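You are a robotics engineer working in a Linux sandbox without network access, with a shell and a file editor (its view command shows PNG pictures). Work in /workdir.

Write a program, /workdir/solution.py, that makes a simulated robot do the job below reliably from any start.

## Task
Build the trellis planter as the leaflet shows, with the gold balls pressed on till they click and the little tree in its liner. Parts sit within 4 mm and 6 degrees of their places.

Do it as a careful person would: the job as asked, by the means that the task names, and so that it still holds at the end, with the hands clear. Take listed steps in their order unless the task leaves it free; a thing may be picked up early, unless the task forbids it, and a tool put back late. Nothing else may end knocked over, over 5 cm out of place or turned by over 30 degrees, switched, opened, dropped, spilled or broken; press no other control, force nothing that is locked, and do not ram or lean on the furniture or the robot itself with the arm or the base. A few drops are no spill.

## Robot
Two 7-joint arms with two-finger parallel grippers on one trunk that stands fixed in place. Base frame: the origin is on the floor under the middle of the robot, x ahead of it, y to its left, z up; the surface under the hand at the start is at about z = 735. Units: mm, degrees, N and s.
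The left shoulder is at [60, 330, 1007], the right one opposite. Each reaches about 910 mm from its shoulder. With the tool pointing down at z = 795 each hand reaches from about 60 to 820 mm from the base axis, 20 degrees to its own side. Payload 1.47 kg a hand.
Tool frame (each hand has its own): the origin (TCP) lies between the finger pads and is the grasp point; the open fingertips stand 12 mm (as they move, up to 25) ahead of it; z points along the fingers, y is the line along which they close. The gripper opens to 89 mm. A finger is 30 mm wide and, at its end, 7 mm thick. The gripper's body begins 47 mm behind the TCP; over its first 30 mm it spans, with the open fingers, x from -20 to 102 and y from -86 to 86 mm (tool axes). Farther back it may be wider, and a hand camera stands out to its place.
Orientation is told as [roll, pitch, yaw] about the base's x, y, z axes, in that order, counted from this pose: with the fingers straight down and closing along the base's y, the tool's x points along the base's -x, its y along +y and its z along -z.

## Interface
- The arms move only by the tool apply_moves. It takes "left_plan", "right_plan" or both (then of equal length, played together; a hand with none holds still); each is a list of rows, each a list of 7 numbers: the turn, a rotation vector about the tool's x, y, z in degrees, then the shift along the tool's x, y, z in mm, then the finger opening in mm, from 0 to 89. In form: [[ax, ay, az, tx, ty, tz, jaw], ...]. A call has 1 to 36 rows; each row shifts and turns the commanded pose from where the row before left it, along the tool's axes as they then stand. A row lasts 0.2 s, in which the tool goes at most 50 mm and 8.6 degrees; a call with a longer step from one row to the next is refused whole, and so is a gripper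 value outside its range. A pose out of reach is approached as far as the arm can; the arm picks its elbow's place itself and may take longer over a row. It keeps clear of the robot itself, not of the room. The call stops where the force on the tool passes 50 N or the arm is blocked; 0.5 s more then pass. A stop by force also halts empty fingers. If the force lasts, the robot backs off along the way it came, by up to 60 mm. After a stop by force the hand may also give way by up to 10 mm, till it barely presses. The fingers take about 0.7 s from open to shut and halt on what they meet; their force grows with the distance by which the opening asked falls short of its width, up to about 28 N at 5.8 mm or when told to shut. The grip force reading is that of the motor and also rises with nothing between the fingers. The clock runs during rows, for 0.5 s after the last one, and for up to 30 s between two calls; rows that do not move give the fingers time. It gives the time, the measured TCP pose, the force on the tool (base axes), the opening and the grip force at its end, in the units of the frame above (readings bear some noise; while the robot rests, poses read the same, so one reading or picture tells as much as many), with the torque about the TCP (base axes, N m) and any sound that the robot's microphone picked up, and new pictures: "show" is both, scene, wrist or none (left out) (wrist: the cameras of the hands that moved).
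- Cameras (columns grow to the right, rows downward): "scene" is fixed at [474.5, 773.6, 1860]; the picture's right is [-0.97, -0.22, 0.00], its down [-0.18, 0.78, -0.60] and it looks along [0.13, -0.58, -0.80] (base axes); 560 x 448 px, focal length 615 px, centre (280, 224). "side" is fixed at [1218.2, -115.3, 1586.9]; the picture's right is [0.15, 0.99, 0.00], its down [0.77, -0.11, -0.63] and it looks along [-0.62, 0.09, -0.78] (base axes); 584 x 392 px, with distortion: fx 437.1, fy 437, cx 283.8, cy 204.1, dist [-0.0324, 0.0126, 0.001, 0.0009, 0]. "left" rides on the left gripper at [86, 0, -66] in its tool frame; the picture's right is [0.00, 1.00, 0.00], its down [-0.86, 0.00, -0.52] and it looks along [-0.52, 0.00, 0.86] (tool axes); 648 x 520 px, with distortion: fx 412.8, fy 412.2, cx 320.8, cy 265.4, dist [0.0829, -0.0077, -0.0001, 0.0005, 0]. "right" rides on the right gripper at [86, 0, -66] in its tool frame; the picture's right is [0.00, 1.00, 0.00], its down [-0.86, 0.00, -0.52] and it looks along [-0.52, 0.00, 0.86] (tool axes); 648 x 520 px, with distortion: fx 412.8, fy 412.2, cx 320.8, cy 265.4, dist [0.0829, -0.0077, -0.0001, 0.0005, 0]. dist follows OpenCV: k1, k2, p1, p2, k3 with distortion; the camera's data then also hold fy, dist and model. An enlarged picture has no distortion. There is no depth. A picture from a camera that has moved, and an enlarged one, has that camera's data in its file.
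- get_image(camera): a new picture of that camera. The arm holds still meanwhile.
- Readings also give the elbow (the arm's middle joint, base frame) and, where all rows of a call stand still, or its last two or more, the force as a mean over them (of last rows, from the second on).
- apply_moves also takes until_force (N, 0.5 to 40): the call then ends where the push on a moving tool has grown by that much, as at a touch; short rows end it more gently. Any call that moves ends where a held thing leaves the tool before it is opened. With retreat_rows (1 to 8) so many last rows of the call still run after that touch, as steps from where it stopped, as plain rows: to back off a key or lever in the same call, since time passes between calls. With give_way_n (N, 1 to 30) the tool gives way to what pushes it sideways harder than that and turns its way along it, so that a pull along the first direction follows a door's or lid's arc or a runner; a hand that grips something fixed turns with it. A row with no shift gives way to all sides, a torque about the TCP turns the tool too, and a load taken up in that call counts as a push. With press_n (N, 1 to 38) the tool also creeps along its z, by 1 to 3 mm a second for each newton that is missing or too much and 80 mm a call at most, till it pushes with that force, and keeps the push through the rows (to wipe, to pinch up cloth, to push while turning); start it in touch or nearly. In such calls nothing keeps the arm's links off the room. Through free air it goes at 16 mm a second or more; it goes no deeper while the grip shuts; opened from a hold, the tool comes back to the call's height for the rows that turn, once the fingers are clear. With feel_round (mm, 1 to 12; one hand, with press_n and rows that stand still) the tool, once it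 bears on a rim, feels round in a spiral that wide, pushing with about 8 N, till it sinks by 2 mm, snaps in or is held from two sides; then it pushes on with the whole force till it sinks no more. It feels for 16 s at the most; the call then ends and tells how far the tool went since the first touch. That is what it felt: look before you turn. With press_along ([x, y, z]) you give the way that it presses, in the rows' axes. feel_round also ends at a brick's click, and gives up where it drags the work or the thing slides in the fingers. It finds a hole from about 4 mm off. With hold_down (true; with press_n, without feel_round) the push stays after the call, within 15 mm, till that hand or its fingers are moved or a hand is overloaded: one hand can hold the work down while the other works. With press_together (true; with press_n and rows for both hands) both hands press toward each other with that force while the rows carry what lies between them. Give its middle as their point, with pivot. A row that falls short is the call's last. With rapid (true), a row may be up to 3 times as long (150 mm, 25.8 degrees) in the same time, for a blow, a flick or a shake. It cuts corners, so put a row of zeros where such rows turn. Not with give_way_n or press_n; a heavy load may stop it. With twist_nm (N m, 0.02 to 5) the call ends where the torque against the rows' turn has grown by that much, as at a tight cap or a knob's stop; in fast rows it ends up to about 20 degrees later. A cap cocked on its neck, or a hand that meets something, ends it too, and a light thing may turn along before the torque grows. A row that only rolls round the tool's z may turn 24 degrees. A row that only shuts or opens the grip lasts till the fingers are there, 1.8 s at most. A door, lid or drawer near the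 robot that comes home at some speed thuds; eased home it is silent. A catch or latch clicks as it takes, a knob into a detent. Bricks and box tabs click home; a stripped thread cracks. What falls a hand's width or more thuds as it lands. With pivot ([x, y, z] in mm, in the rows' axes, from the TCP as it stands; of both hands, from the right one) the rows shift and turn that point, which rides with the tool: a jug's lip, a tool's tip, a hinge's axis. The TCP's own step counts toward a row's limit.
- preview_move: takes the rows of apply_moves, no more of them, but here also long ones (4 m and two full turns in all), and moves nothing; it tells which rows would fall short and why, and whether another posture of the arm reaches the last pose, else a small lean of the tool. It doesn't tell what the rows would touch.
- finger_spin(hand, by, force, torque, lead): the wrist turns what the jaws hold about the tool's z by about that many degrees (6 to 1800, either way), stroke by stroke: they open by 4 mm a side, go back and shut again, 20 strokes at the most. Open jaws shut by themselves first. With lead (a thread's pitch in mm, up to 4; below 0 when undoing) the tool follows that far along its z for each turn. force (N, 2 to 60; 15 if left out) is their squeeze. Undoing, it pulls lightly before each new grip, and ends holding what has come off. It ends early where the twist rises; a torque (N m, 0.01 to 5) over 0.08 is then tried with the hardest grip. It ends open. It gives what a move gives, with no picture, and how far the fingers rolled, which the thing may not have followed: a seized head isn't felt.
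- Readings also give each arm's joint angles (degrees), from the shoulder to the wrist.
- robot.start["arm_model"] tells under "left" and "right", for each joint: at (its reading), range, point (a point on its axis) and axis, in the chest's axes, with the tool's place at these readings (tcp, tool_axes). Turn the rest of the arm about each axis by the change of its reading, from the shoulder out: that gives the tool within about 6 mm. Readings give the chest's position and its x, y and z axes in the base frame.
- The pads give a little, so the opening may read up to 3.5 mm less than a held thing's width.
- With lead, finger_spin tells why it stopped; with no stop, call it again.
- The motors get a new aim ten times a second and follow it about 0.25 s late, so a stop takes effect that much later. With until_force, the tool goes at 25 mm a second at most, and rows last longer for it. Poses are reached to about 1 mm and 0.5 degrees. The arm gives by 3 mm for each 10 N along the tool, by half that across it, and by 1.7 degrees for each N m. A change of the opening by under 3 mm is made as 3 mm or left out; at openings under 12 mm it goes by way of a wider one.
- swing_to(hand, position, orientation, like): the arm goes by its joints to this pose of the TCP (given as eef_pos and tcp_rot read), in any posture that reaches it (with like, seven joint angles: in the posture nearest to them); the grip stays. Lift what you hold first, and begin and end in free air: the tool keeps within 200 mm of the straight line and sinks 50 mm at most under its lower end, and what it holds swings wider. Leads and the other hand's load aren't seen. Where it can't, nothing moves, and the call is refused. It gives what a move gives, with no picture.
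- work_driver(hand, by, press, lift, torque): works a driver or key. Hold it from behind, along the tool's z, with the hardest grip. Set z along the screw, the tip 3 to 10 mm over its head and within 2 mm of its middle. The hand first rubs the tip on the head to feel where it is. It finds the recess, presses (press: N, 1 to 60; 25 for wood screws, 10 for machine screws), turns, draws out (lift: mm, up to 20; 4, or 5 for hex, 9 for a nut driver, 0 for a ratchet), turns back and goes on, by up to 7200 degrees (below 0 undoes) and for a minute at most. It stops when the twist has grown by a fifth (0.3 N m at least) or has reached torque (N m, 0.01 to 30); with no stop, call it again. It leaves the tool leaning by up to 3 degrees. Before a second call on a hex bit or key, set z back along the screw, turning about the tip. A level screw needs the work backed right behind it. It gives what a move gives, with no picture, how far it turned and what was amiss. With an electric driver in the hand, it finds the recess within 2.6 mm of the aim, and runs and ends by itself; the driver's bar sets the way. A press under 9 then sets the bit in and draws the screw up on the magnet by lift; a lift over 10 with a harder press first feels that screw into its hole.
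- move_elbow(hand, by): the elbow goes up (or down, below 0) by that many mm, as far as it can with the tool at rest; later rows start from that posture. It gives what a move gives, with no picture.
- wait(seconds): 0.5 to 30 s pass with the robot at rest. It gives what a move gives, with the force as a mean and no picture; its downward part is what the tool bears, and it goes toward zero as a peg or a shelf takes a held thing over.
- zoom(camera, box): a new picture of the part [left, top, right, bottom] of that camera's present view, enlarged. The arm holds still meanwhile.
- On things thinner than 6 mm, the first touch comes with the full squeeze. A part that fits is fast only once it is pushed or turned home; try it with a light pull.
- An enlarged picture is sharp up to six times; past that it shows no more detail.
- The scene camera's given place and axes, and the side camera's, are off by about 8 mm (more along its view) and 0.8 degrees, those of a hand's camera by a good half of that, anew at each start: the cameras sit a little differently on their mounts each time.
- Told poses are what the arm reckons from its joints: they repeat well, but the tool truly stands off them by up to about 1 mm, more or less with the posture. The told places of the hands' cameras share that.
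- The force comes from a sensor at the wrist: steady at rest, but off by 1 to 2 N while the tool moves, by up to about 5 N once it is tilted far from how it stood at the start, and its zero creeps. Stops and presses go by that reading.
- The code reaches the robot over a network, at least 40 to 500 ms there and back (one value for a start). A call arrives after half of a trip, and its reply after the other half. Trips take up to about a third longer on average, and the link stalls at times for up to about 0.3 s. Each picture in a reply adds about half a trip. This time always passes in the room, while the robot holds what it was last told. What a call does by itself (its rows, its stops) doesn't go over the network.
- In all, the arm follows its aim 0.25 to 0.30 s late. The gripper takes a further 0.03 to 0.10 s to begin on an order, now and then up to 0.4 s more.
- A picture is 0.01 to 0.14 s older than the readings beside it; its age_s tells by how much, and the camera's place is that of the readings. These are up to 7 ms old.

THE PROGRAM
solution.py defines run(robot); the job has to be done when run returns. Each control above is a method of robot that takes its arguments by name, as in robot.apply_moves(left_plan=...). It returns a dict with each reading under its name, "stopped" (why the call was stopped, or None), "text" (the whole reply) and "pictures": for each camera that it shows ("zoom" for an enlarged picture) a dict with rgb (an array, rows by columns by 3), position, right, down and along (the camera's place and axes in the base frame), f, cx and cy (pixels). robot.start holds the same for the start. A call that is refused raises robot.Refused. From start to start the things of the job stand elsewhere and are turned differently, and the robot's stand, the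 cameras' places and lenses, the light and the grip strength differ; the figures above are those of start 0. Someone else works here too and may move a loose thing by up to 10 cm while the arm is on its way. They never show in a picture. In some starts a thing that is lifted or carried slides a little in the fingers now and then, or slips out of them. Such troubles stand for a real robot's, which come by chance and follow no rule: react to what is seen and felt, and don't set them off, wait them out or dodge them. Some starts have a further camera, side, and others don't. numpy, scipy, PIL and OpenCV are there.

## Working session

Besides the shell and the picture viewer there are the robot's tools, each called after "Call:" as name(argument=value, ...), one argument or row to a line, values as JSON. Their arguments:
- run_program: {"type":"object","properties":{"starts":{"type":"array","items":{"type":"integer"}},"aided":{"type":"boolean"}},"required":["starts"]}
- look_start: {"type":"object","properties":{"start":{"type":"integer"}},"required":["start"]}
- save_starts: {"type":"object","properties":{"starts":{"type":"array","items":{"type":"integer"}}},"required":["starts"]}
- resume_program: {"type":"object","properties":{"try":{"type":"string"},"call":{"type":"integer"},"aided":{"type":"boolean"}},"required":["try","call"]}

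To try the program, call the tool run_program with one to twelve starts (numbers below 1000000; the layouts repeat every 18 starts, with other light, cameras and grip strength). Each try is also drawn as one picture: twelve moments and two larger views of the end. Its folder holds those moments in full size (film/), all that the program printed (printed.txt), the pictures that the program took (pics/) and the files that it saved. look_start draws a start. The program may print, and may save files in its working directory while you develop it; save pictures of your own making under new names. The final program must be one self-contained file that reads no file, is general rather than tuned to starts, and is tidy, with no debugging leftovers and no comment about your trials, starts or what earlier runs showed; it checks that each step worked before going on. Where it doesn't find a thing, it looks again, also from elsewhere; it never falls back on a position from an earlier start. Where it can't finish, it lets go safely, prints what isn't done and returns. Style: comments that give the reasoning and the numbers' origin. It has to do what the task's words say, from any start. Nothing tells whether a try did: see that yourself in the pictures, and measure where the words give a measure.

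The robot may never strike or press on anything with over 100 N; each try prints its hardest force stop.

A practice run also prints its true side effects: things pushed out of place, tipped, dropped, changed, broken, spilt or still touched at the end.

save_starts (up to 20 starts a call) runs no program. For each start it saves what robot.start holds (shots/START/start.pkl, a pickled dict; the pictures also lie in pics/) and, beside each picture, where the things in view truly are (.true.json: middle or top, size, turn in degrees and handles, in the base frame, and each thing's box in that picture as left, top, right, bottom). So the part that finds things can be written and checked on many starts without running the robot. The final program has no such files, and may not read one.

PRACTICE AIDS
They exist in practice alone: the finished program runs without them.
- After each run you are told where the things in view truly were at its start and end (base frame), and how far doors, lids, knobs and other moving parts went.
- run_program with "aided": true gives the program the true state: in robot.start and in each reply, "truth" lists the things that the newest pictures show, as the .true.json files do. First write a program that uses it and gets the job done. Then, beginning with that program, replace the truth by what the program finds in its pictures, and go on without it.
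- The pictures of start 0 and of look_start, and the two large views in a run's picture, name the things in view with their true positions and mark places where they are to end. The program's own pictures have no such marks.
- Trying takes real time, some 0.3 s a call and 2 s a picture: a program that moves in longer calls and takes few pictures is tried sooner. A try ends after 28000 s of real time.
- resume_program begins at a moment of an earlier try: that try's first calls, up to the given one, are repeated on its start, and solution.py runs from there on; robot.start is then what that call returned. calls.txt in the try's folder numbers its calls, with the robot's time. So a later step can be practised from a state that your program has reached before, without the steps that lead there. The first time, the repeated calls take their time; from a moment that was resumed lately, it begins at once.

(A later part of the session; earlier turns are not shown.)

```bash
cd /workdir && cat src/70_job.py
```

```text
# --------------------------------------------------------------------------
# The job
# --------------------------------------------------------------------------

STANDOFF = 70.0     # the hand looks at a part, and leaves it, from this far
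# Where to aim next if a part lands beside its hole, in units of the hole's play.
SEARCH = [(0, 0), (0, 0), (1, 0), (-1, 0), (0, 1), (0, -1), (1, 1), (-1, -1), (1, -1), (-1, 1)]
PLAY = {"post": 1.0, "panel": 1.5, "rim": 2.0, "ball": 1.5, "liner": 3.0, "tree": 2.5}
SHIFTS = (0, 90, -60)   # the table is looked over from other places each time
MISHAPS = 6             # so many are made good in one step of the leaflet


def in_place(kind, T, goal):
    """Within the task's 4 mm and 6 degrees, less what the cameras may be off."""
    return (length(middle_of(kind, T) - middle_of(kind, goal)) < 3.2 + (kind == "ball")
            and angle(T[:3, 2], goal[:3, 2]) < 5)


class Builder:
    def __init__(self, robot):
        readings = dict(robot.start)
        self.robot = robot
        self.arms = [Arm(robot, name, readings) for name in ("left", "right")]
        self.bench = Bench()
        self.carrying = None        # the plan whose part is in a hand
        self.shifts = itertools.cycle(SHIFTS)

    @property
    def planner(self):
        return Planner(self.bench, self.arms)

    # ---- Getting to know the table

    def overview(self, arm, shift):
        """Pictures of this arm's half of the table, from above the tallest part."""
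        arm.jaw, views = WIDE_OPEN, []
        arm.get_ready()
        for x, y in ((500, 450), (500, 270), (500, 90), (770, 90), (770, 270), (770, 450)):
            x, y = x + shift * np.sign(670 - x) / 2, (y + shift) * arm.side
            goal = arm.within_reach(camera_at((x, y, 1180), 180, 31 + (670 - x) / 8))
            arm.travel(arm.sweep(arm.tool, goal))
            views.append(arm.look())
        arm.travel(arm.sweep(arm.tool, arm.rest))
        return views

    def views_of_base(self, arm):
        """Pictures of the base with the hand turned and tilted, which tell the camera's mount."""
        views = []
        for turn, tilt, away in ((0, 45, 350), (90, 0, 360), (90, 31, 325), (160, 15, 325)):
            goal = camera_at(self.bench.base.position, 180 - arm.side * turn, tilt)
            goal = arm.within_reach(shifted(goal, -away * (goal @ CAMERA)[:3, 2]))
            arm.travel(arm.sweep(arm.tool, goal))
            views.append(arm.look())
        arm.travel(arm.sweep(arm.tool, arm.rest))
        return views

    def prepare(self):
        """Find the base, calibrate both cameras on it, then find all parts."""
        bench = self.bench
        for arm in self.arms:
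            arm.get_ready()
        for shift in itertools.islice(self.shifts, len(SHIFTS)):
            halves = [self.overview(arm, shift) for arm in self.arms]
            # Till they are calibrated the two cameras disagree, so each searches alone.
            accept(bench, [match for half in halves for match in
                           resting_fits(bench, half, "base", bench.table + BOARD_THICK)], 0.55)
            if bench.all("base"):
                break
        else:
            raise Trouble("the base is nowhere to be seen")
        base = bench.base = bench.all("base")[0]
        seen = []
        for arm, half in zip(self.arms, halves):
            # At rest, a hand watches the planter from the side and out of the other's way.
            offset = np.array([-300, 400 * arm.side, 330])
            arm.rest = camera_at(base.position + offset, heading(-offset), -35)
            seen.append(calibrate(arm, half + self.views_of_base(arm), base.pose))
        base.pose = shifted(turned(seen[0], turn_between(*seen) / 2, seen[0][:3, 3]),
                            (seen[1] - seen[0])[:3, 3] / 2)
        for arm, T in zip(self.arms, seen):
            arm.bias = base.position - T[:3, 3]

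        views = halves[0] + halves[1]
        board = Match(views, "board", pose(base.position - BASE_THICK * UP), [base])
        board.scan((120, 120, 0, 0, 0, 0), 4).refine((5, 5, 0, 0, 0, 2))
        bench.add("board", board.pose)
        bench.add("pegs", board.pose)
        bench.table = board.pose[2, 3] - BOARD_THICK
        bench.front = board.pose[0, 3] - BOARD_HALF[0] - 35
        take_stock(bench, views)
        if not bench.complete:
            self.survey("post")
        for kind in ("post", "panel", "rim"):       # these parts start out in their racks
            for thing in bench.all(kind):
                bench.add(f"{kind} rack", levelled(thing.pose) if kind == "panel" else pose(thing.position))

    def follow_base(self, views):
        """Check where the base is. If it was moved, what is built on it went along."""
        bench, base = self.bench, self.bench.base
        rough = candidates(Bench(), views, "base", base.position[2] - BASE_THICK, *RESTS["base"][0])
        for T in itertools.chain([base.pose], itertools.islice(rough, 3)):
            turn = wrapped(heading(T[:3, 0]) - heading(base.pose[:3, 0]), 90)
            guess = shifted(base.pose @ spin(turn), (T - base.pose)[:3, 3])
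            built = [Thing(thing.kind, guess @ thing.seat) for thing in bench.built()]
            match = Match(views, "base", guess, built).scan((8, 8, 0, 0, 0, 6), 2)
            if match.refine((5, 5, 0, 0, 0, 3)).quality > 0.62:
                NOTE("base", match.quality, match.change)
                # A smaller change is within the error of these views.
                if np.abs(carry(match.pose - base.pose, [(x, y, 0) for x, y in CORNERS])).max() > 1.5:
                    base.pose = match.pose
                    for thing in bench.built():
                        thing.pose = base.pose @ thing.seat
                return True
        return False

    def survey(self, kind):
        """Look the table over till every part is found. One of this kind may have landed in a seat."""
        bench = self.bench
        bench.things = bench.others(*(thing for other in SEATS for thing in bench.loose(other)))
        base_seen = False
        for shift in itertools.islice(self.shifts, len(SHIFTS)):
            views = [view for arm in self.arms for view in self.overview(arm, shift)]
            base_seen = base_seen or self.follow_base(views)
            for seat in bench.free_seats(kind) if base_seen else ():
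                goal = bench.base.pose @ seat
                match = locate(views, kind, goal, bench.others())
                DEBUG("seat " + kind, match.quality > 0.6, match.quality, match.pose)
                if match.quality > 0.6 and bench.missing(kind) and not bench.doubled(kind, match.pose):
                    bench.add(kind, match.pose).seat = seat if in_place(kind, match.pose, goal) else None
            take_stock(bench, views)
            if base_seen and bench.complete:
                break
        if not base_seen:
            raise Trouble("the base is not to be seen standing on the table")

    # ---- Looking at the work

    def park(self, arm):
        if not arm.rests:
            arm.travel(self.bench.route(arm, arm.rest))
        if arm.jaw < WIDE_OPEN:
            arm.set_jaw(WIDE_OPEN)

    def make_way(self, arm):
        """Bring the other arm to its rest, and return it."""
        other = next(other for other in self.arms if other is not arm)
        self.park(other)
        return other

    def begin(self, arm):
        """Give this arm the table to itself, and a posture in which it reaches all of it."""
        self.make_way(arm)
        if arm.wound_up and not arm.rests:
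            arm.follow(self.bench.route(arm, arm.ready))
        if arm.wound_up or arm.rests:
            arm.get_ready()

    def check_neighbours(self, plan, view):
        """Parts are carried low, so nothing near their way may have been moved."""
        bench = self.bench
        views = [view, self.make_way(plan.arm).look()]
        views[1].mind(plan.arm)
        way = np.linspace(plan.thing.position, plan.goal[:3, 3], 10)
        for thing in bench.others(plan.thing, *bench.built()):
            if thing.kind in SEATS and thing.distance(way).min() < 200:
                matches = [Match([view], thing.kind, thing.pose, bench.others(thing))
                           .scan((6, 6, 0, 0, 0, 0), 2).refine((3, 3, 3, 0, 0, 3), (3, 2)) for view in views]
                NOTE("near", thing, matches)
                if max([match.quality for match in matches if match.count > 50], default=1) < 0.2:
                    raise Trouble(f"a {thing.kind} has been moved")

    def both_views(self, arm, thing, T):
        """What the working hand and the resting hand see of the thing at T."""
        bench, base, watcher = self.bench, self.bench.base, self.make_way(arm)
        points = np.vstack([carry(T, part_spheres(thing.kind)[:, :3]),
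                            carry(base.pose, [(x, y, 0) for x, y in CORNERS])])
        around = np.vstack([points + step for step in 35 * np.vstack([np.eye(3), -np.eye(3)])])
        views = [arm.look(), watcher.look(around)]
        views[1].mind(arm)
        # Half a metre away, the resting arm's small errors count: line its picture up on the base.
        match = Match(views[1:], "base", base.pose, bench.others(base, thing))
        match.scan((5, 5, 0, 0, 0, 0), 1).refine((3, 3, 1, 0, 0, 0.2))
        NOTE("watch", match, views[1])
        if match.quality > 0.5:
            views[1].told = base.pose @ inverse(match.pose) @ views[1].told
        elif match.quality < 0.35 and match.count > 45:
            raise Trouble("the base is no longer where it was")
        return views

    def gauge(self, plan):
        """Measure how the part sits in the hand. Returns the correction, in mm plus degrees."""
        arm, kind = plan.arm, plan.thing.kind
        self.check_grip(plan)
        views = self.both_views(arm, plan.thing, arm.tool @ plan.held)
        guess = arm.tool @ plan.held
        # With y along the closing line: between flat pads a part slides in x and, mostly, in z,
        # and turns about y. Only a ball can roll about x as well. The pads tell how a slim post
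        # is turned about z better than the pictures do.
        frame = pose(carry(guess, plan.grip.point), (0, 0, heading(arm.tool[:3, 1]) - 90))
        usual = (4.5, 1.5, 30, 0, 4, 0), (1.5, 1.5, 1.5, 1, 2, 1)
        wide = (((6, 0, 18, 24, 24, 0), (3, 1, 3, 6, 6, 1)) if kind == "ball"
                else ((12, 0, 30, 0, 45, 0), 3))
        matches = []
        for span, step in (usual, wide):
            match = Match(views, kind, guess, self.bench.others(plan.thing), frame)
            matches.append(match.scan(span, step).refine((3, 2, 8, 3, 4, 2 * (kind != "post"))))
            NOTE("gauge", match, views)
            if match.quality > 0.58:
                break
        match = max(matches, key=lambda match: match.quality - 0.002 * length(match.change))
        if match.quality < 0.4:
            raise Trouble(f"the {kind} is not to be seen in the hand")
        plan.held = inverse(arm.tool) @ match.pose
        return length((match.pose - guess)[:3, 3]) + angle(match.pose[:3, 2], guess[:3, 2])

    def check_grip(self, plan):
        # The pads give by up to 3.5 mm, and the crown is lumpy.
        slack = 12 if plan.grip.width > 40 else min(4, 0.7 * plan.grip.width)
        if not -slack < plan.arm.width - plan.grip.width < slack + 3:
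            raise Slipped(f"the fingers read {plan.arm.width} mm, which is no {plan.thing.kind}")

    # ---- Handling a part

    def take(self, plan):
        """Look at the part from close by, grip it and lift it."""
        arm, thing, bench = plan.arm, plan.thing, self.bench
        self.begin(arm)
        arm.jaw = plan.grip.opening
        arm.travel(bench.route(arm, arm.within_reach(shifted(plan.pick, plan.way_in * STANDOFF))))
        view = arm.look()
        match = Match([view], thing.kind, thing.pose, bench.others(thing),
                      pose(carry(thing.pose, plan.grip.point)))
        match.scan((6, 6, 0, 0, 0, 0), 1.5).refine((3, 3, 0.2, 0.2, 0.2, 5))
        NOTE("pre", match, [view])
        if match.quality < 0.42:
            raise Trouble(f"the {thing.kind} is no longer where it was")
        thing.pose = match.pose
        self.check_neighbours(plan, view)
        bench.failed.append(plan.pick)      # till it has worked
        arm.travel([shifted(plan.pick, plan.way_in * 48)])
        if thing.kind == "rim" and plan.grip.nudge[:3, 3].any():
            self.slide_over(plan)
        arm.go(plan.pick, step=5, until_force=6)
        if length((plan.pick - arm.tool)[:3, 3]) > 3:
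            raise Trouble(f"the fingers met something on their way to the {thing.kind}")
        arm.set_jaw(0)
        if not (thing.kind == "panel" and thing.fallen):    # that one lies askew till it is lifted
            self.check_grip(plan)
        self.carrying = plan
        arm.travel([plan.lifted], step=6)
        self.check_grip(plan)
        bench.failed.pop()

    def slide_over(self, plan):
        """Pinch the rim with the very fingertips, and slide it till they can get past its rack."""
        arm = plan.arm
        lowest = carry(plan.pick, [(x, 0, fingertip(plan.grip.width)) for x in (-15, 15)])[:, 2].min()
        up = UP * (plan.thing.position[2] + 2.5 - lowest)
        pinch = shifted(plan.thing.pose @ plan.grip.pose, up)
        arm.follow([shifted(pinch, 15 * plan.way_in), pinch], step=5, until_force=6)
        arm.set_jaw(0)
        self.check_grip(plan)
        arm.go(shifted(plan.pick, up), step=3)
        arm.set_jaw(plan.grip.opening)

    def above(self, plan, height, aside=(0, 0), turn=(0, 0, 0)):
        """The tool's pose with the part this far above its goal."""
        level = pose(plan.goal[:3, 3], (0, 0, heading(plan.goal[:3, 1]) - 90))
        return level @ pose((*aside, height), turn) @ inverse(level) @ plan.goal @ inverse(plan.held)

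    def gap(self, plan):
        """How far the part still is above its goal."""
        return (plan.arm.tool @ plan.held - plan.goal)[2, 3]

    def line_up(self, plan):
        """Bring the part over its goal, till the pictures show it where it is thought to be."""
        arm, entry = plan.arm, plan.place.entry
        for _ in range(3):
            if arm.strain(self.above(plan, entry)) == np.inf:       # it has turned in the hand
                self.planner.choose_turn(plan)
            hover = arm.within_reach(self.above(plan, entry + HOVER))
            arm.travel(self.bench.route(arm, hover, (plan.thing, plan.held)))
            if self.gauge(plan) < 5:
                return

    def enter(self, plan, aside):
        """Lower the part gently into the mouth of its seat. Tells whether it went in."""
        arm, mouth = plan.arm, plan.place.entry
        if plan.in_grooves:
            # The grooves leave 1 mm a side. Tipped by 4 degrees, one corner dips in well inside
            # its groove and is slid home; that leaves all the play to the other corner.
            path = [self.above(plan, mouth + height, aside + (x, 0), (0, tip, 0))
                    for x, height, tip in ((-2, 12, 4), (-2, 7, 4), (-2, 0.5, 4), (1.3, 0, 4),
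                                           (1.3, -7, 4), (0, -14, 0))]
        else:
            path = [self.above(plan, mouth + height, aside) for height in (8, 3, -7)]
        # Two short steps down, each mending the last one's miss, take up the joints' slack.
        for T in path[:2]:
            arm.go(T, step=4, until_force=4)
        arm.follow(path[2:], step=1.2, until_force=4)
        return self.gap(plan) < mouth - (10 if plan.in_grooves else 5)

    def lower(self, plan):
        """Lower the part till it bears. Tells whether that is at its goal."""
        arm = plan.arm
        for force in (4, 9):        # the second is for a part that only rubs
            if self.gap(plan) > 12:
                arm.go(self.above(plan, 7), step=5, until_force=force + 1)
            if self.gap(plan) < 12:
                arm.go(self.above(plan, -6), step=1.5, until_force=force)
            # A ball first rests on its catch, 2 mm up.
            if self.gap(plan) < 2.5 + 2 * (plan.thing.kind == "ball"):
                break
        # Below its goal it has met nothing. A panel that binds near its end slides on once it is free.
        return -4.5 < self.gap(plan) < (30 if plan.in_grooves else 6)

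    def insert(self, plan):
        arm, kind, entry = plan.arm, plan.thing.kind, plan.place.entry
        for step in SEARCH:
            self.line_up(plan)
            entered = not entry or self.enter(plan, PLAY[kind] * np.array(step))
            NOTE("entered", entered, self.gap(plan))
            if entered and self.lower(plan):
                NOTE("lowered", True, self.gap(plan))
                return
            arm.go(shifted(arm.tool, UP * (entry + HOVER - self.gap(plan))), step=6)
        raise Trouble(f"the {kind} does not go in")

    def press_home(self, ball):
        """Press a ball down with the shut fingertips. In a grip it would slide at about 20 N."""
        arm, top = self.planner.pressing_pose(ball)
        self.begin(arm)
        arm.set_jaw(0)
        arm.travel(self.bench.route(arm, shifted(top, 12 * UP)))
        for force in (25, 36):      # push fits take up to 24 N
            arm.heard = ""
            # The arm gives 1 mm for each newton, so the aim lies well below the ball's top.
            arm.go(shifted(top, -1.5 * force * UP), step=2, until_force=force)
            NOTE("press", arm.heard, (arm.tool - top)[:3, 3])
            ball.clicked = "snap" in arm.heard or "click" in arm.heard
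            arm.travel([shifted(top, 12 * UP)], step=6)
            if ball.clicked:
                return
        # It may have clicked earlier. On its catch it would stand 2 mm proud.
        match = self.sighting(arm, ball, self.bench.base.pose @ ball.seat)
        ball.clicked = match.quality > 0.4 and match.change[2] < 1.2
        if not ball.clicked:
            raise Trouble("a ball does not click")

    def let_go(self, plan):
        arm = plan.arm
        arm.set_jaw(plan.grip.release)
        self.carrying = None
        arm.travel([shifted(arm.tool, plan.way_out * 40),
                    arm.within_reach(shifted(arm.tool, plan.way_out * STANDOFF))], step=12)

    def sighting(self, arm, thing, T):
        """The fit, in both hands' pictures, of a thing that should be at T."""
        views = self.both_views(arm, thing, T)
        frame = shifted(T, middle_of(thing.kind, T) - T[:3, 3])
        match = Match(views, thing.kind, T, self.bench.others(thing), frame)
        along = 0 if thing.kind == "panel" else 3       # its grooves hide its ends, and hold them
        match.scan((along, 3, 6, 0, 0, 0), 1.5).refine((along, 3, 3, 1, 1, 3))
        NOTE("inspect", match, views)
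        return match

    def move(self, plan):
        """Bring a part to its goal, and check in the pictures that it stays there."""
        NOTE("plan", plan, None)
        thing = plan.thing
        self.take(plan)
        self.insert(plan)
        self.let_go(plan)
        if plan.place.is_seat:
            match = self.sighting(plan.arm, thing, plan.goal)
        else:       # it may lean or roll a little
            views = self.both_views(plan.arm, thing, plan.goal)
            match = locate(views, thing.kind, plan.goal, self.bench.others(thing))
            NOTE("inspect", match, views)
        if match.quality < 0.4 or plan.place.is_seat and not in_place(thing.kind, match.pose, plan.goal):
            raise Trouble(f"the {thing.kind} is not where it was put")
        thing.pose = match.pose
        if plan.place.is_seat:
            thing.pose, thing.seat = plan.goal, inverse(self.bench.base.pose) @ plan.goal

    # ---- The whole

    def put_back(self, plan):
        """Lower the carried part to where it was taken from, and open the hand there."""
        arm = plan.arm
        over = arm.within_reach(shifted(plan.lifted, UP * HOVER))
        arm.follow(self.bench.route(arm, over, (plan.thing, plan.held)))
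        arm.follow([plan.lifted, plan.pick], step=3, until_force=5)

    def clear_hands(self):
        """Put back what is held, and draw both hands out to their rest."""
        plan, self.carrying = self.carrying, None
        if plan:
            try:
                self.check_grip(plan)
                self.put_back(plan)
            except Slipped:
                pass
        for arm in self.arms:
            if not arm.rests:
                if arm.jaw == 0:
                    arm.set_jaw(min(max(arm.width, 3) + 10, WIDE_OPEN))
                arm.go(arm.within_reach(arm.tool @ pose((0, 0, -40))), step=12)
            self.park(arm)

    def unpressed(self):
        return [ball for ball in self.bench.all("ball") if ball.seat is not None and not ball.clicked]

    def advance(self, kind):
        """Do the next thing that this step of the leaflet needs."""
        if self.unpressed():
            self.press_home(self.unpressed()[0])
        else:
            self.move(self.planner.next_plan(kind))

    def fit_all(self, kind):
        """One step of the leaflet. After a mishap the table is looked over anew."""
        bench, mishaps, upset = self.bench, 0, False
        for moves in itertools.count():
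            if not upset and not self.unpressed():
                if not bench.free_seats(kind):
                    return
                if not bench.loose(kind):
                    raise Trouble(f"no loose {kind} is to be seen from anywhere")
            if moves > 3 * len(SEATS[kind]) + 5 * mishaps:      # stopover, seat and press for each
                raise Trouble(f"the work on the {kind} makes no headway")
            try:
                if upset:
                    self.clear_hands()
                    self.survey(kind)
                else:
                    self.advance(kind)
                upset = False
            except Trouble as trouble:
                NOTE("trouble", trouble, None)
                mishaps, upset = mishaps + 1, True
                if mishaps > MISHAPS:
                    raise
                print(f"Looking again, as {trouble}.")

    def left_to_do(self):
        left = [f"{len(self.bench.free_seats(kind))} x {kind} not built in"
                for kind in SEATS if self.bench.free_seats(kind)]
        return left + ["a ball not pressed home"] * len(self.unpressed())


def NOTE(*a): pass


def run(robot):
    builder = Builder(robot)
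    try:
        builder.prepare()
        for kind in SEATS:
            builder.fit_all(kind)
    except (Trouble, robot.Refused) as trouble:
        print(f"Stopping, as {trouble}.")
    try:
        builder.clear_hands()
    except (Trouble, robot.Refused) as trouble:
        print(f"The hands are not back at rest, as {trouble}.")
    left = builder.left_to_do()
    print(f"Not done: {', '.join(left)}." if left else "The planter is built.")
```

```bash
cd /workdir && cat src/50_vision.py
```

```text
# --------------------------------------------------------------------------
# Seeing: a part's known edges are laid over the pictures and moved till they fit
# --------------------------------------------------------------------------

def line(a, b, spacing=3.0):
    """Samples (point, direction) along a straight edge, off its very ends."""
    a, b = np.array(a, float), np.array(b, float)
    count = max(int(length(b - a) / spacing), 2)
    return np.c_[np.linspace(a, b, count + 2)[1:-1], np.tile(unit(b - a), (count, 1))]


def ring(middle, radius, count, normal=UP):
    u = unit(np.cross(normal, (0.6, 0.8, 0.01)))
    v = np.cross(normal, u)
    a = np.linspace(0, 2 * np.pi, count, endpoint=False)[:, None]
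    return np.c_[middle + radius * (np.cos(a) * u + np.sin(a) * v), np.cos(a) * v - np.sin(a) * u]


def flanks(eye, low, high, spacing):
    """The two outlines of a cone between the circles low and high, each (radius, z)."""
    radius_at_eye = low[0] + (high[0] - low[0]) * (eye[2] - low[1]) / (high[1] - low[1])
    if abs(radius_at_eye) >= length(eye[:2]):
        return np.zeros((0, 6))
    aside = np.degrees(np.arccos(radius_at_eye / length(eye[:2])))
    ends = [(radius, 0, z) for radius, z in (low, high)]
    return np.vstack([line(*carry(spin(heading(eye) + a), ends), spacing) for a in (aside, -aside)])


def horizon(eye, radius, height, count):
    """The outline of a sphere on the part's axis."""
    toward = eye - height * UP
    share = radius / length(toward)
    return ring(height * UP + toward * share ** 2, radius * np.sqrt(1 - share ** 2), count,
                unit(toward))


def repeated(edges, angles=(0, 90, 180, 270)):
    edges = np.vstack(edges)
    return np.vstack([np.c_[carry(spin(a), edges[:, :3]), carry(spin(a), edges[:, 3:])]
                      for a in angles])


def side(half, z, spacing):
    """One side of a level square round the axis."""
    return line((half, -half, z), (half, half, z), spacing)


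GROOVE_HALF, CORE_HALF, TENON_HALF, PIN_RADIUS, FRAME = 3.0, 6.0, 6.7, 3.5, 9.0
CREASES = {
    "board": repeated([line((*BOARD_HALF, 0), (s * BOARD_HALF[0], -s * BOARD_HALF[1], 0), 12)
                       for s in (-1, 1)], (0, 180)),
    "base": repeated([side(BASE_HALF, 0, 5),
                      repeated([side(SOCKET_HALF, 0, 3)]) + [CORNER, CORNER, 0, 0, 0, 0]]),
    "post": repeated(
        [line((POST_HALF, y, TENON), (POST_HALF, y, POST_TOP - 4), 6)
         for y in (-GROOVE_HALF, GROOVE_HALF, POST_HALF)]
        + [line((POST_HALF, s * 4.5, z), (POST_HALF, s * POST_HALF, z), 1.5)
           for s in (-1, 1) for z in (TENON, POST_TOP)]
        + [line((CORE_HALF, -4, POST_TOP), (CORE_HALF, 4, POST_TOP), 2), side(TENON_HALF, 1.4, 2),
           line((TENON_HALF, TENON_HALF, 1), (TENON_HALF, TENON_HALF, TENON), 3)]),
    "panel": repeated(
        [line((-half, PANEL_FACE, z), (half, PANEL_FACE, z), 5) for half, z in (
            (PANEL_HALF, 0), (PANEL_HALF, PANEL_TOP),
            (PANEL_HALF - FRAME, FRAME - 1), (PANEL_HALF - FRAME, PANEL_TOP - FRAME + 1))]
        + [line((s * x, PANEL_FACE, z), (s * x, PANEL_FACE, PANEL_TOP - z), 5)
           for s in (-1, 1) for x, z in ((PANEL_HALF, 0), (PANEL_HALF - FRAME, FRAME))]
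        # Seen edge on, only these short edges tell how far along its own plane it is.
        + [line((x, -1.7, z), (x, 1.7, z), 0.5) for x, z in (
            (PANEL_HALF, 0), (PANEL_HALF, PANEL_TOP))], (0, 180)),
    "rim": repeated([side(half, z, 4) for half in (RIM_HALF, RIM_INNER) for z in (0, RIM_THICK)]
                    + [ring((CORNER, CORNER, RIM_THICK), 4.3, 16)]),
    "ball": ring((0, 0, 0), NECK_RADIUS, 30),
    "liner": np.vstack([ring((0, 0, LINER_TOP - 0.5), LINER_RADIUS - lip, 60) for lip in (0, 1.6)]
                       + [ring((0, 0, 0), LINER_FOOT, 48)]),
    "tree": np.vstack([ring((0, 0, POT_TOP), POT_RADIUS, 60), ring((0, 0, 2), POT_RADIUS - 2, 48)]),
}
# The sides of the diamonds in a panel's lattice, which lie on every other cell of a grid.
LATTICE = np.vstack([line((7.7 * a, 0, 0), (0, 0, 7.7 * b), 5) + [11.75 * i, 0, PANEL_TOP / 2 + 11.75 * j, 0, 0, 0]
                     for i in range(-3, 4) for j in range(-3, 4) if (i + j) % 2
                     for a in (-1, 1) for b in (-1, 1)])
# What hides edges: finer than SOLIDS where that covers grooves or a taper.
OPAQUE = {
    **SOLIDS,
    "panel": [box((0, 0, PANEL_TOP / 2), (PANEL_HALF, 1, PANEL_TOP / 2))]
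    + [box((s * x, 0, PANEL_TOP / 2 + s * z), (PANEL_HALF - x, PANEL_FACE, PANEL_TOP / 2 - z))
       for s in (-1, 1) for x, z in ((PANEL_HALF - 4, 0), (0, PANEL_TOP / 2 - 4))],
    "post": [box((0, 0, POST_TOP / 2), (CORE_HALF, CORE_HALF, POST_TOP / 2)),
             drum(PIN_RADIUS, POST_TOP, PIN_TOP - 2)]
    + [box((6.75 * a, 6.75 * b, TENON + WALL_TOP / 2), (3.75, 3.75, WALL_TOP / 2))
       for a in (-1, 1) for b in (-1, 1)],
    "liner": [drum(radius, low, LINER_TOP - 0.5)
              for radius, low in ((LINER_FOOT, 0), (LINER_RADIUS, LINER_TOP - 2.5))],
    "ball": [globe(BALL_RADIUS - 0.1, BALL_MIDDLE + 0.7), drum(NECK_RADIUS, 0, 12)],
    "tree": [drum(POT_RADIUS - 2, 2, POT_TOP + 3), drum(POT_RADIUS, POT_TOP - 2, POT_TOP),
             *SOLIDS["tree"][1:]],
}


def edges_of(kind, eye):
    """Edge samples in the part's frame: its creases, and its round outlines as seen from eye."""
    found = [CREASES[kind]]
    if kind == "post":
        found += [flanks(eye, (PIN_RADIUS, POST_TOP), (PIN_RADIUS, PIN_TOP - 4), 2),
                  flanks(eye, (PIN_RADIUS, PIN_TOP - 4), (1.5, PIN_TOP), 1.5)]
    elif kind == "panel" and abs(unit(eye)[1]) > 0.35:
        found += [LATTICE + [0, np.sign(eye[1]), 0, 0, 0, 0]]
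    elif kind == "ball":    # it is faceted, and runs into its neck as a cone
        outline = horizon(eye, BALL_RADIUS - 0.1, BALL_MIDDLE + 0.7, 48)
        found += [flanks(eye, (NECK_RADIUS, 0), (NECK_RADIUS - 0.1, 11), 1.5),
                  outline[outline[:, 2] > 14]]
    elif kind == "liner":
        found += [flanks(eye, (LINER_FOOT, 0), (LINER_RADIUS, LINER_TOP), 5)]
    elif kind == "tree":
        found += [flanks(eye, (POT_RADIUS - 2, 2), (POT_RADIUS, POT_TOP), 5),
                  flanks(eye, (TRUNK_RADIUS, POT_TOP + 15), (TRUNK_RADIUS, POT_TOP + 66), 5),
                  horizon(eye, CROWN_RADIUS, CROWN_MIDDLE, 36)]
    return np.vstack(found)


def hidden(points, eye, solids, margin):
    """Which points the solids, grown by margin, hide from the eye."""
    rays = eye - points + 1e-9
    out = np.zeros(len(points), bool)
    for shape, middle, half in solids:
        start, half = points - middle, half + margin
        enter, leave = np.zeros(len(points)), np.ones(len(points))
        round_axes = {"box": 0, "drum": 2, "globe": 3}[shape]
        if round_axes:
            s, r = start[:, :round_axes], rays[:, :round_axes]
            a, b = (r * r).sum(1), (s * r).sum(1)
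            root = np.sqrt(np.maximum(b * b - a * ((s * s).sum(1) - half[0] ** 2), 0))
            enter, leave = np.maximum(enter, (-b - root) / a), np.minimum(leave, (-b + root) / a)
        for axis in range(round_axes - 3, 0):
            hits = (np.array([[-1], [1]]) * half[axis] - start[:, axis]) / rays[:, axis]
            enter, leave = np.maximum(enter, hits.min(0)), np.minimum(leave, hits.max(0))
        out |= enter < leave
    return out


BOX_CORNERS = np.array(list(itertools.product((-1, 1), repeat=3)))


def finger_solids(opening):
    tip, y = fingertip(opening), opening / 2
    return [box((0, s * (y + out), tip - back), half) for s in (-1, 1) for out, back, half in (
        (3.5, 19, (16, 3.5, 19)), (8, 25, (10, 7, 14)), (14, 55, (15, 12, 21)))]


def ramp(value, low, high):
    return np.clip((value - low) / (high - low), 0, 1).astype(np.float32)


def sample(image, pixels):
    """The image's values at pixels, an array of shape (rows, columns, 2); zero outside."""
    return cv2.remap(image, pixels.astype(np.float32), None, cv2.INTER_LINEAR)


def agreement(grain, pixels, normals):
    """1 where a strong edge runs square to the normal, -1 where it runs along it."""
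    grain, nx, ny = sample(grain, pixels), normals[..., 0], normals[..., 1]
    return grain[..., 0] * (nx * nx - ny * ny) + grain[..., 1] * 2 * nx * ny


class View:
    """A picture from a hand camera, with where that hand stood."""

    def __init__(self, picture, arm):
        self.arm, self.told = arm, shifted(arm.tool, -arm.bias)
        self.fingers = finger_solids(arm.width)
        self.screens = []       # what else is in the way, as (pose, solids)
        self.focal = np.array([picture["f"], picture.get("fy", picture["f"])])
        self.centre = np.array([picture["cx"], picture["cy"]]) - 0.5
        self.distortion = picture.get("dist", np.zeros(5))
        rgb = picture["rgb"].astype(np.float32)
        self.size = np.array(rgb.shape[1::-1])
        self.tone = 16 * np.sqrt(rgb + 8)       # evens out the contrast in light and shade

        # Which way edges run, as a doubled angle, so that light-dark equals dark-light.
        smooth = cv2.GaussianBlur(self.tone, (0, 0), 0.9)
        gx, gy = (cv2.Sobel(smooth, -1, *order, scale=1 / 8) for order in ((1, 0), (0, 1)))
        xx, yy, xy = (gx * gx).sum(2), (gy * gy).sum(2), (gx * gy).sum(2)
        self.grain = np.dstack([xx - yy, 2 * xy]) / (xx + yy + 16)[..., None]

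        self.logs = np.log(cv2.GaussianBlur(rgb, (0, 0), 1.2) + 4)

    def colour(self, name, known=()):
        """For each pixel: how surely it has that colour, and whether fingers and known things leave it clear.

        Channel ratios hold in any light. Each ramp lies between the part's and the board's or table's.
        """
        red, green, blue = (self.logs - self.arm.cast).transpose(2, 0, 1)
        if name == "gold":
            share = ramp(red - blue, 0.8, 1.1) * ramp(red - green, 0.05, 0.15)
        elif name == "zinc":
            share = ramp(red - blue, 0.3, 0.12) * ramp(green - blue, 0.22, 0.12) * ramp(green, 5.2, 4.8)
        else:
            share = ramp(green - red + 0.2 * (green - blue), 0.0, 0.08) * ramp(green - blue, 0.06, 0.14)
            share *= ramp(red - blue, 0.55, 0.4) if name == "sage" else 1
        clear = np.ones_like(share)
        for T, solids in [(self.tool, self.fingers)] + [(thing.pose, SOLIDS[thing.kind]) for thing in known]:
            for _, middle, half in solids:
                half = np.r_[[half[0]] * (3 - len(half)), half] + 2     # the box round any solid
                corners = self.project(carry(T, middle + half * BOX_CORNERS))
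                cv2.fillConvexPoly(clear, cv2.convexHull(corners.astype(np.int32)), 0)
        return np.dstack([share * clear, clear])

    @property
    def tool(self):
        return shifted(self.told, self.arm.bias)

    @property
    def pose(self):
        return self.tool @ self.arm.camera

    def project(self, points, camera=None):
        """Pixels of points in the base frame; far outside for what is out of the lens's field."""
        q = carry(inverse(self.pose if camera is None else camera), points)
        x, y = (np.clip(q[..., i] / np.maximum(q[..., 2], 1e-3), -2, 2) for i in (0, 1))
        k1, k2, p1, p2, k3 = self.distortion
        r = x * x + y * y
        bulge = 1 + r * (k1 + r * (k2 + r * k3))
        return self.centre + self.focal * np.stack(
            [x * bulge + 2 * p1 * x * y + p2 * (r + 2 * x * x),
             y * bulge + 2 * p2 * x * y + p1 * (r + 2 * y * y)], -1)

    def sees(self, points):
        """Which points are in the picture and not behind the robot."""
        pixels = self.project(points)
        seen = ((pixels > 4) & (pixels < self.size - 5)).all(1)
        for T, solids in [(self.tool, self.fingers)] + self.screens:
            back = inverse(T)
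            seen &= ~hidden(carry(back, points), carry(back, self.pose[:3, 3]), solids, 0.8)
        return seen

    def mind(self, arm):
        """Note that the other arm, as it stands now, is in the picture."""
        body = arm_spheres(arm, [arm.tool], arm.width)[1][0]
        self.screens = [(arm.tool, finger_solids(arm.width)),
                        (pose(), [("globe", sphere[:3], sphere[3:]) for sphere in body])]

    def visible_edges(self, kind, T, others):
        eye = self.pose[:3, 3]
        own_eye = carry(inverse(T), eye)
        edges = edges_of(kind, own_eye)
        edges = edges[~hidden(edges[:, :3], own_eye, OPAQUE[kind], -0.3)]
        points = carry(T, edges[:, :3])
        keep = self.sees(points)
        for other in others:
            back = inverse(other.pose)
            keep &= ~hidden(carry(back, points), carry(back, eye), OPAQUE[other.kind], -0.3)
        return edges[keep]

    def trace(self, edges, poses):
        """Pixels and unit normals of edge samples, for one pose or a stack of them."""
        turn = np.swapaxes(poses[..., :3, :3], -1, -2)
        points = edges[:, :3] @ turn + poses[..., None, :3, 3]
        pixels = self.project(points)
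        along = unit(self.project(points + 0.2 * edges[:, 3:] @ turn) - pixels)
        return pixels, along[..., ::-1] * [1, -1]

    def nearest_edges(self, pixels, normals, reach):
        """Along each normal, the offset of the best colour step nearby, and whether there is one."""
        steps = np.arange(-reach - 2, reach + 2.1, 0.5)
        across = pixels[:, None] + steps[:, None] * normals[:, None]
        along = (normals[:, ::-1] * [1, -1])[:, None]
        profile = sum(sample(self.tone, np.clip(across + k * along, 0, self.size - 1))
                      for k in (-1.2, 0, 1.2)) / 3
        slope = 2 * np.linalg.norm(
            ndimage.gaussian_filter1d(profile, 1.5, axis=1, order=1, mode="nearest"), axis=2)
        before, here, after = slope[:, :-2], slope[:, 1:-1], slope[:, 2:]
        merit = ((here >= before) & (here > after)) * np.sqrt(here) * np.exp(-(steps[1:-1] / reach) ** 2)
        best = np.arange(len(pixels)), merit.argmax(1)
        curve = np.minimum(before[best] - 2 * here[best] + after[best], -1e-6)
        offsets = steps[1:-1][best[1]] + 0.25 * (before[best] - after[best]) / curve
        found = (merit[best] > 0) & (here[best] > 2.5)      # noise alone stays under this
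        found &= agreement(self.grain, (pixels + offsets[:, None] * normals)[None], normals)[0] > 0.15
        return np.where(found, offsets, 0), found


class Match:
    """Finds a thing's pose in some views, starting from a guess.

    Changes of pose are six numbers: a shift along and a turn about the axes of frame.
    """

    def __init__(self, views, kind, guess, others=(), frame=None):
        self.views, self.kind, self.guess, self.others = views, kind, guess, others
        self.frame = pose(guess[:3, 3]) if frame is None else frame
        self.change = np.zeros(6)
        self.quality = 0.0      # the share of its visible edges that the pictures confirm
        self.count = 0          # how many edge samples are in view

    def posed(self, changes):
        changes = np.atleast_2d(changes)
        moves = np.tile(np.eye(4), (len(changes), 1, 1))
        moves[:, :3, :3] = Rotation.from_rotvec(changes[:, 3:], degrees=True).as_matrix()
        moves[:, :3, 3] = changes[:, :3]
        return self.frame @ moves @ (inverse(self.frame) @ self.guess)

    @property
    def pose(self):
        return self.posed(self.change)[0]

    def in_sight(self):
        pairs = [(view, view.visible_edges(self.kind, self.pose, self.others)) for view in self.views]
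        self.count = sum(len(edges) for _, edges in pairs)
        return [(view, edges) for view, edges in pairs if len(edges)]

    def scan(self, span, step):
        """Try a grid of changes, out to span in each of the six, and keep the best."""
        step = np.broadcast_to(step, 6)
        axes = [np.arange(-int(s / d), int(s / d) + 1) * d for s, d in zip(span, step)]
        changes = self.change + np.array(list(itertools.product(*axes)))
        poses, total = self.posed(changes), np.zeros(len(changes))
        for view, edges in self.in_sight():
            pixels, normals = view.trace(edges, poses)
            spacing = step[0] * view.focal[0] / length((view.pose - self.pose)[:3, 3])
            grain = cv2.GaussianBlur(view.grain, (0, 0), max(0.4 * spacing, 0.5))
            total += agreement(grain, pixels, normals).sum(1)
        if self.count:
            # Where the pictures leave a direction open, stay with the guess.
            far = (((changes - self.change) / np.maximum(span, 1)) ** 2).sum(1)
            self.change = changes[(total / self.count - 0.02 * far).argmax()]
        return self

    def refine(self, spread, reaches=(5, 3, 2, 2)):
        """Robust least squares on the edges' offsets; spread is how far off the guess may be."""
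        prior = 1 / np.maximum(spread, 1e-3) ** 2
        for reach in reaches:
            poses = self.posed(self.change + np.vstack([np.zeros(6), 0.01 * np.eye(6)]))
            slopes, offsets = [np.zeros((0, 6))], [np.zeros(0)]
            for view, edges in self.in_sight():
                pixels, normals = view.trace(edges, poses)
                offset, found = view.nearest_edges(pixels[0], normals[0], reach)
                slopes.append(((pixels[1:] - pixels[0]) * normals[0]).sum(2).T[found] / 0.01)
                offsets.append(offset[found])
            J, offsets, step = np.vstack(slopes), np.concatenate(offsets), np.zeros(6)
            for scale in np.maximum(0.6 * reach * 0.7 ** np.arange(7), 0.6):
                weights = 1 / (1 + ((offsets - J @ step) / scale) ** 2)
                step = np.linalg.solve(J.T @ (J * weights[:, None]) + np.diag(prior),
                                       J.T @ (weights * offsets) - prior * self.change)
            self.change = self.change + step
            self.quality = (np.abs(offsets - J @ step) < 1.2).sum() / max(self.count, 20)
        return self
```

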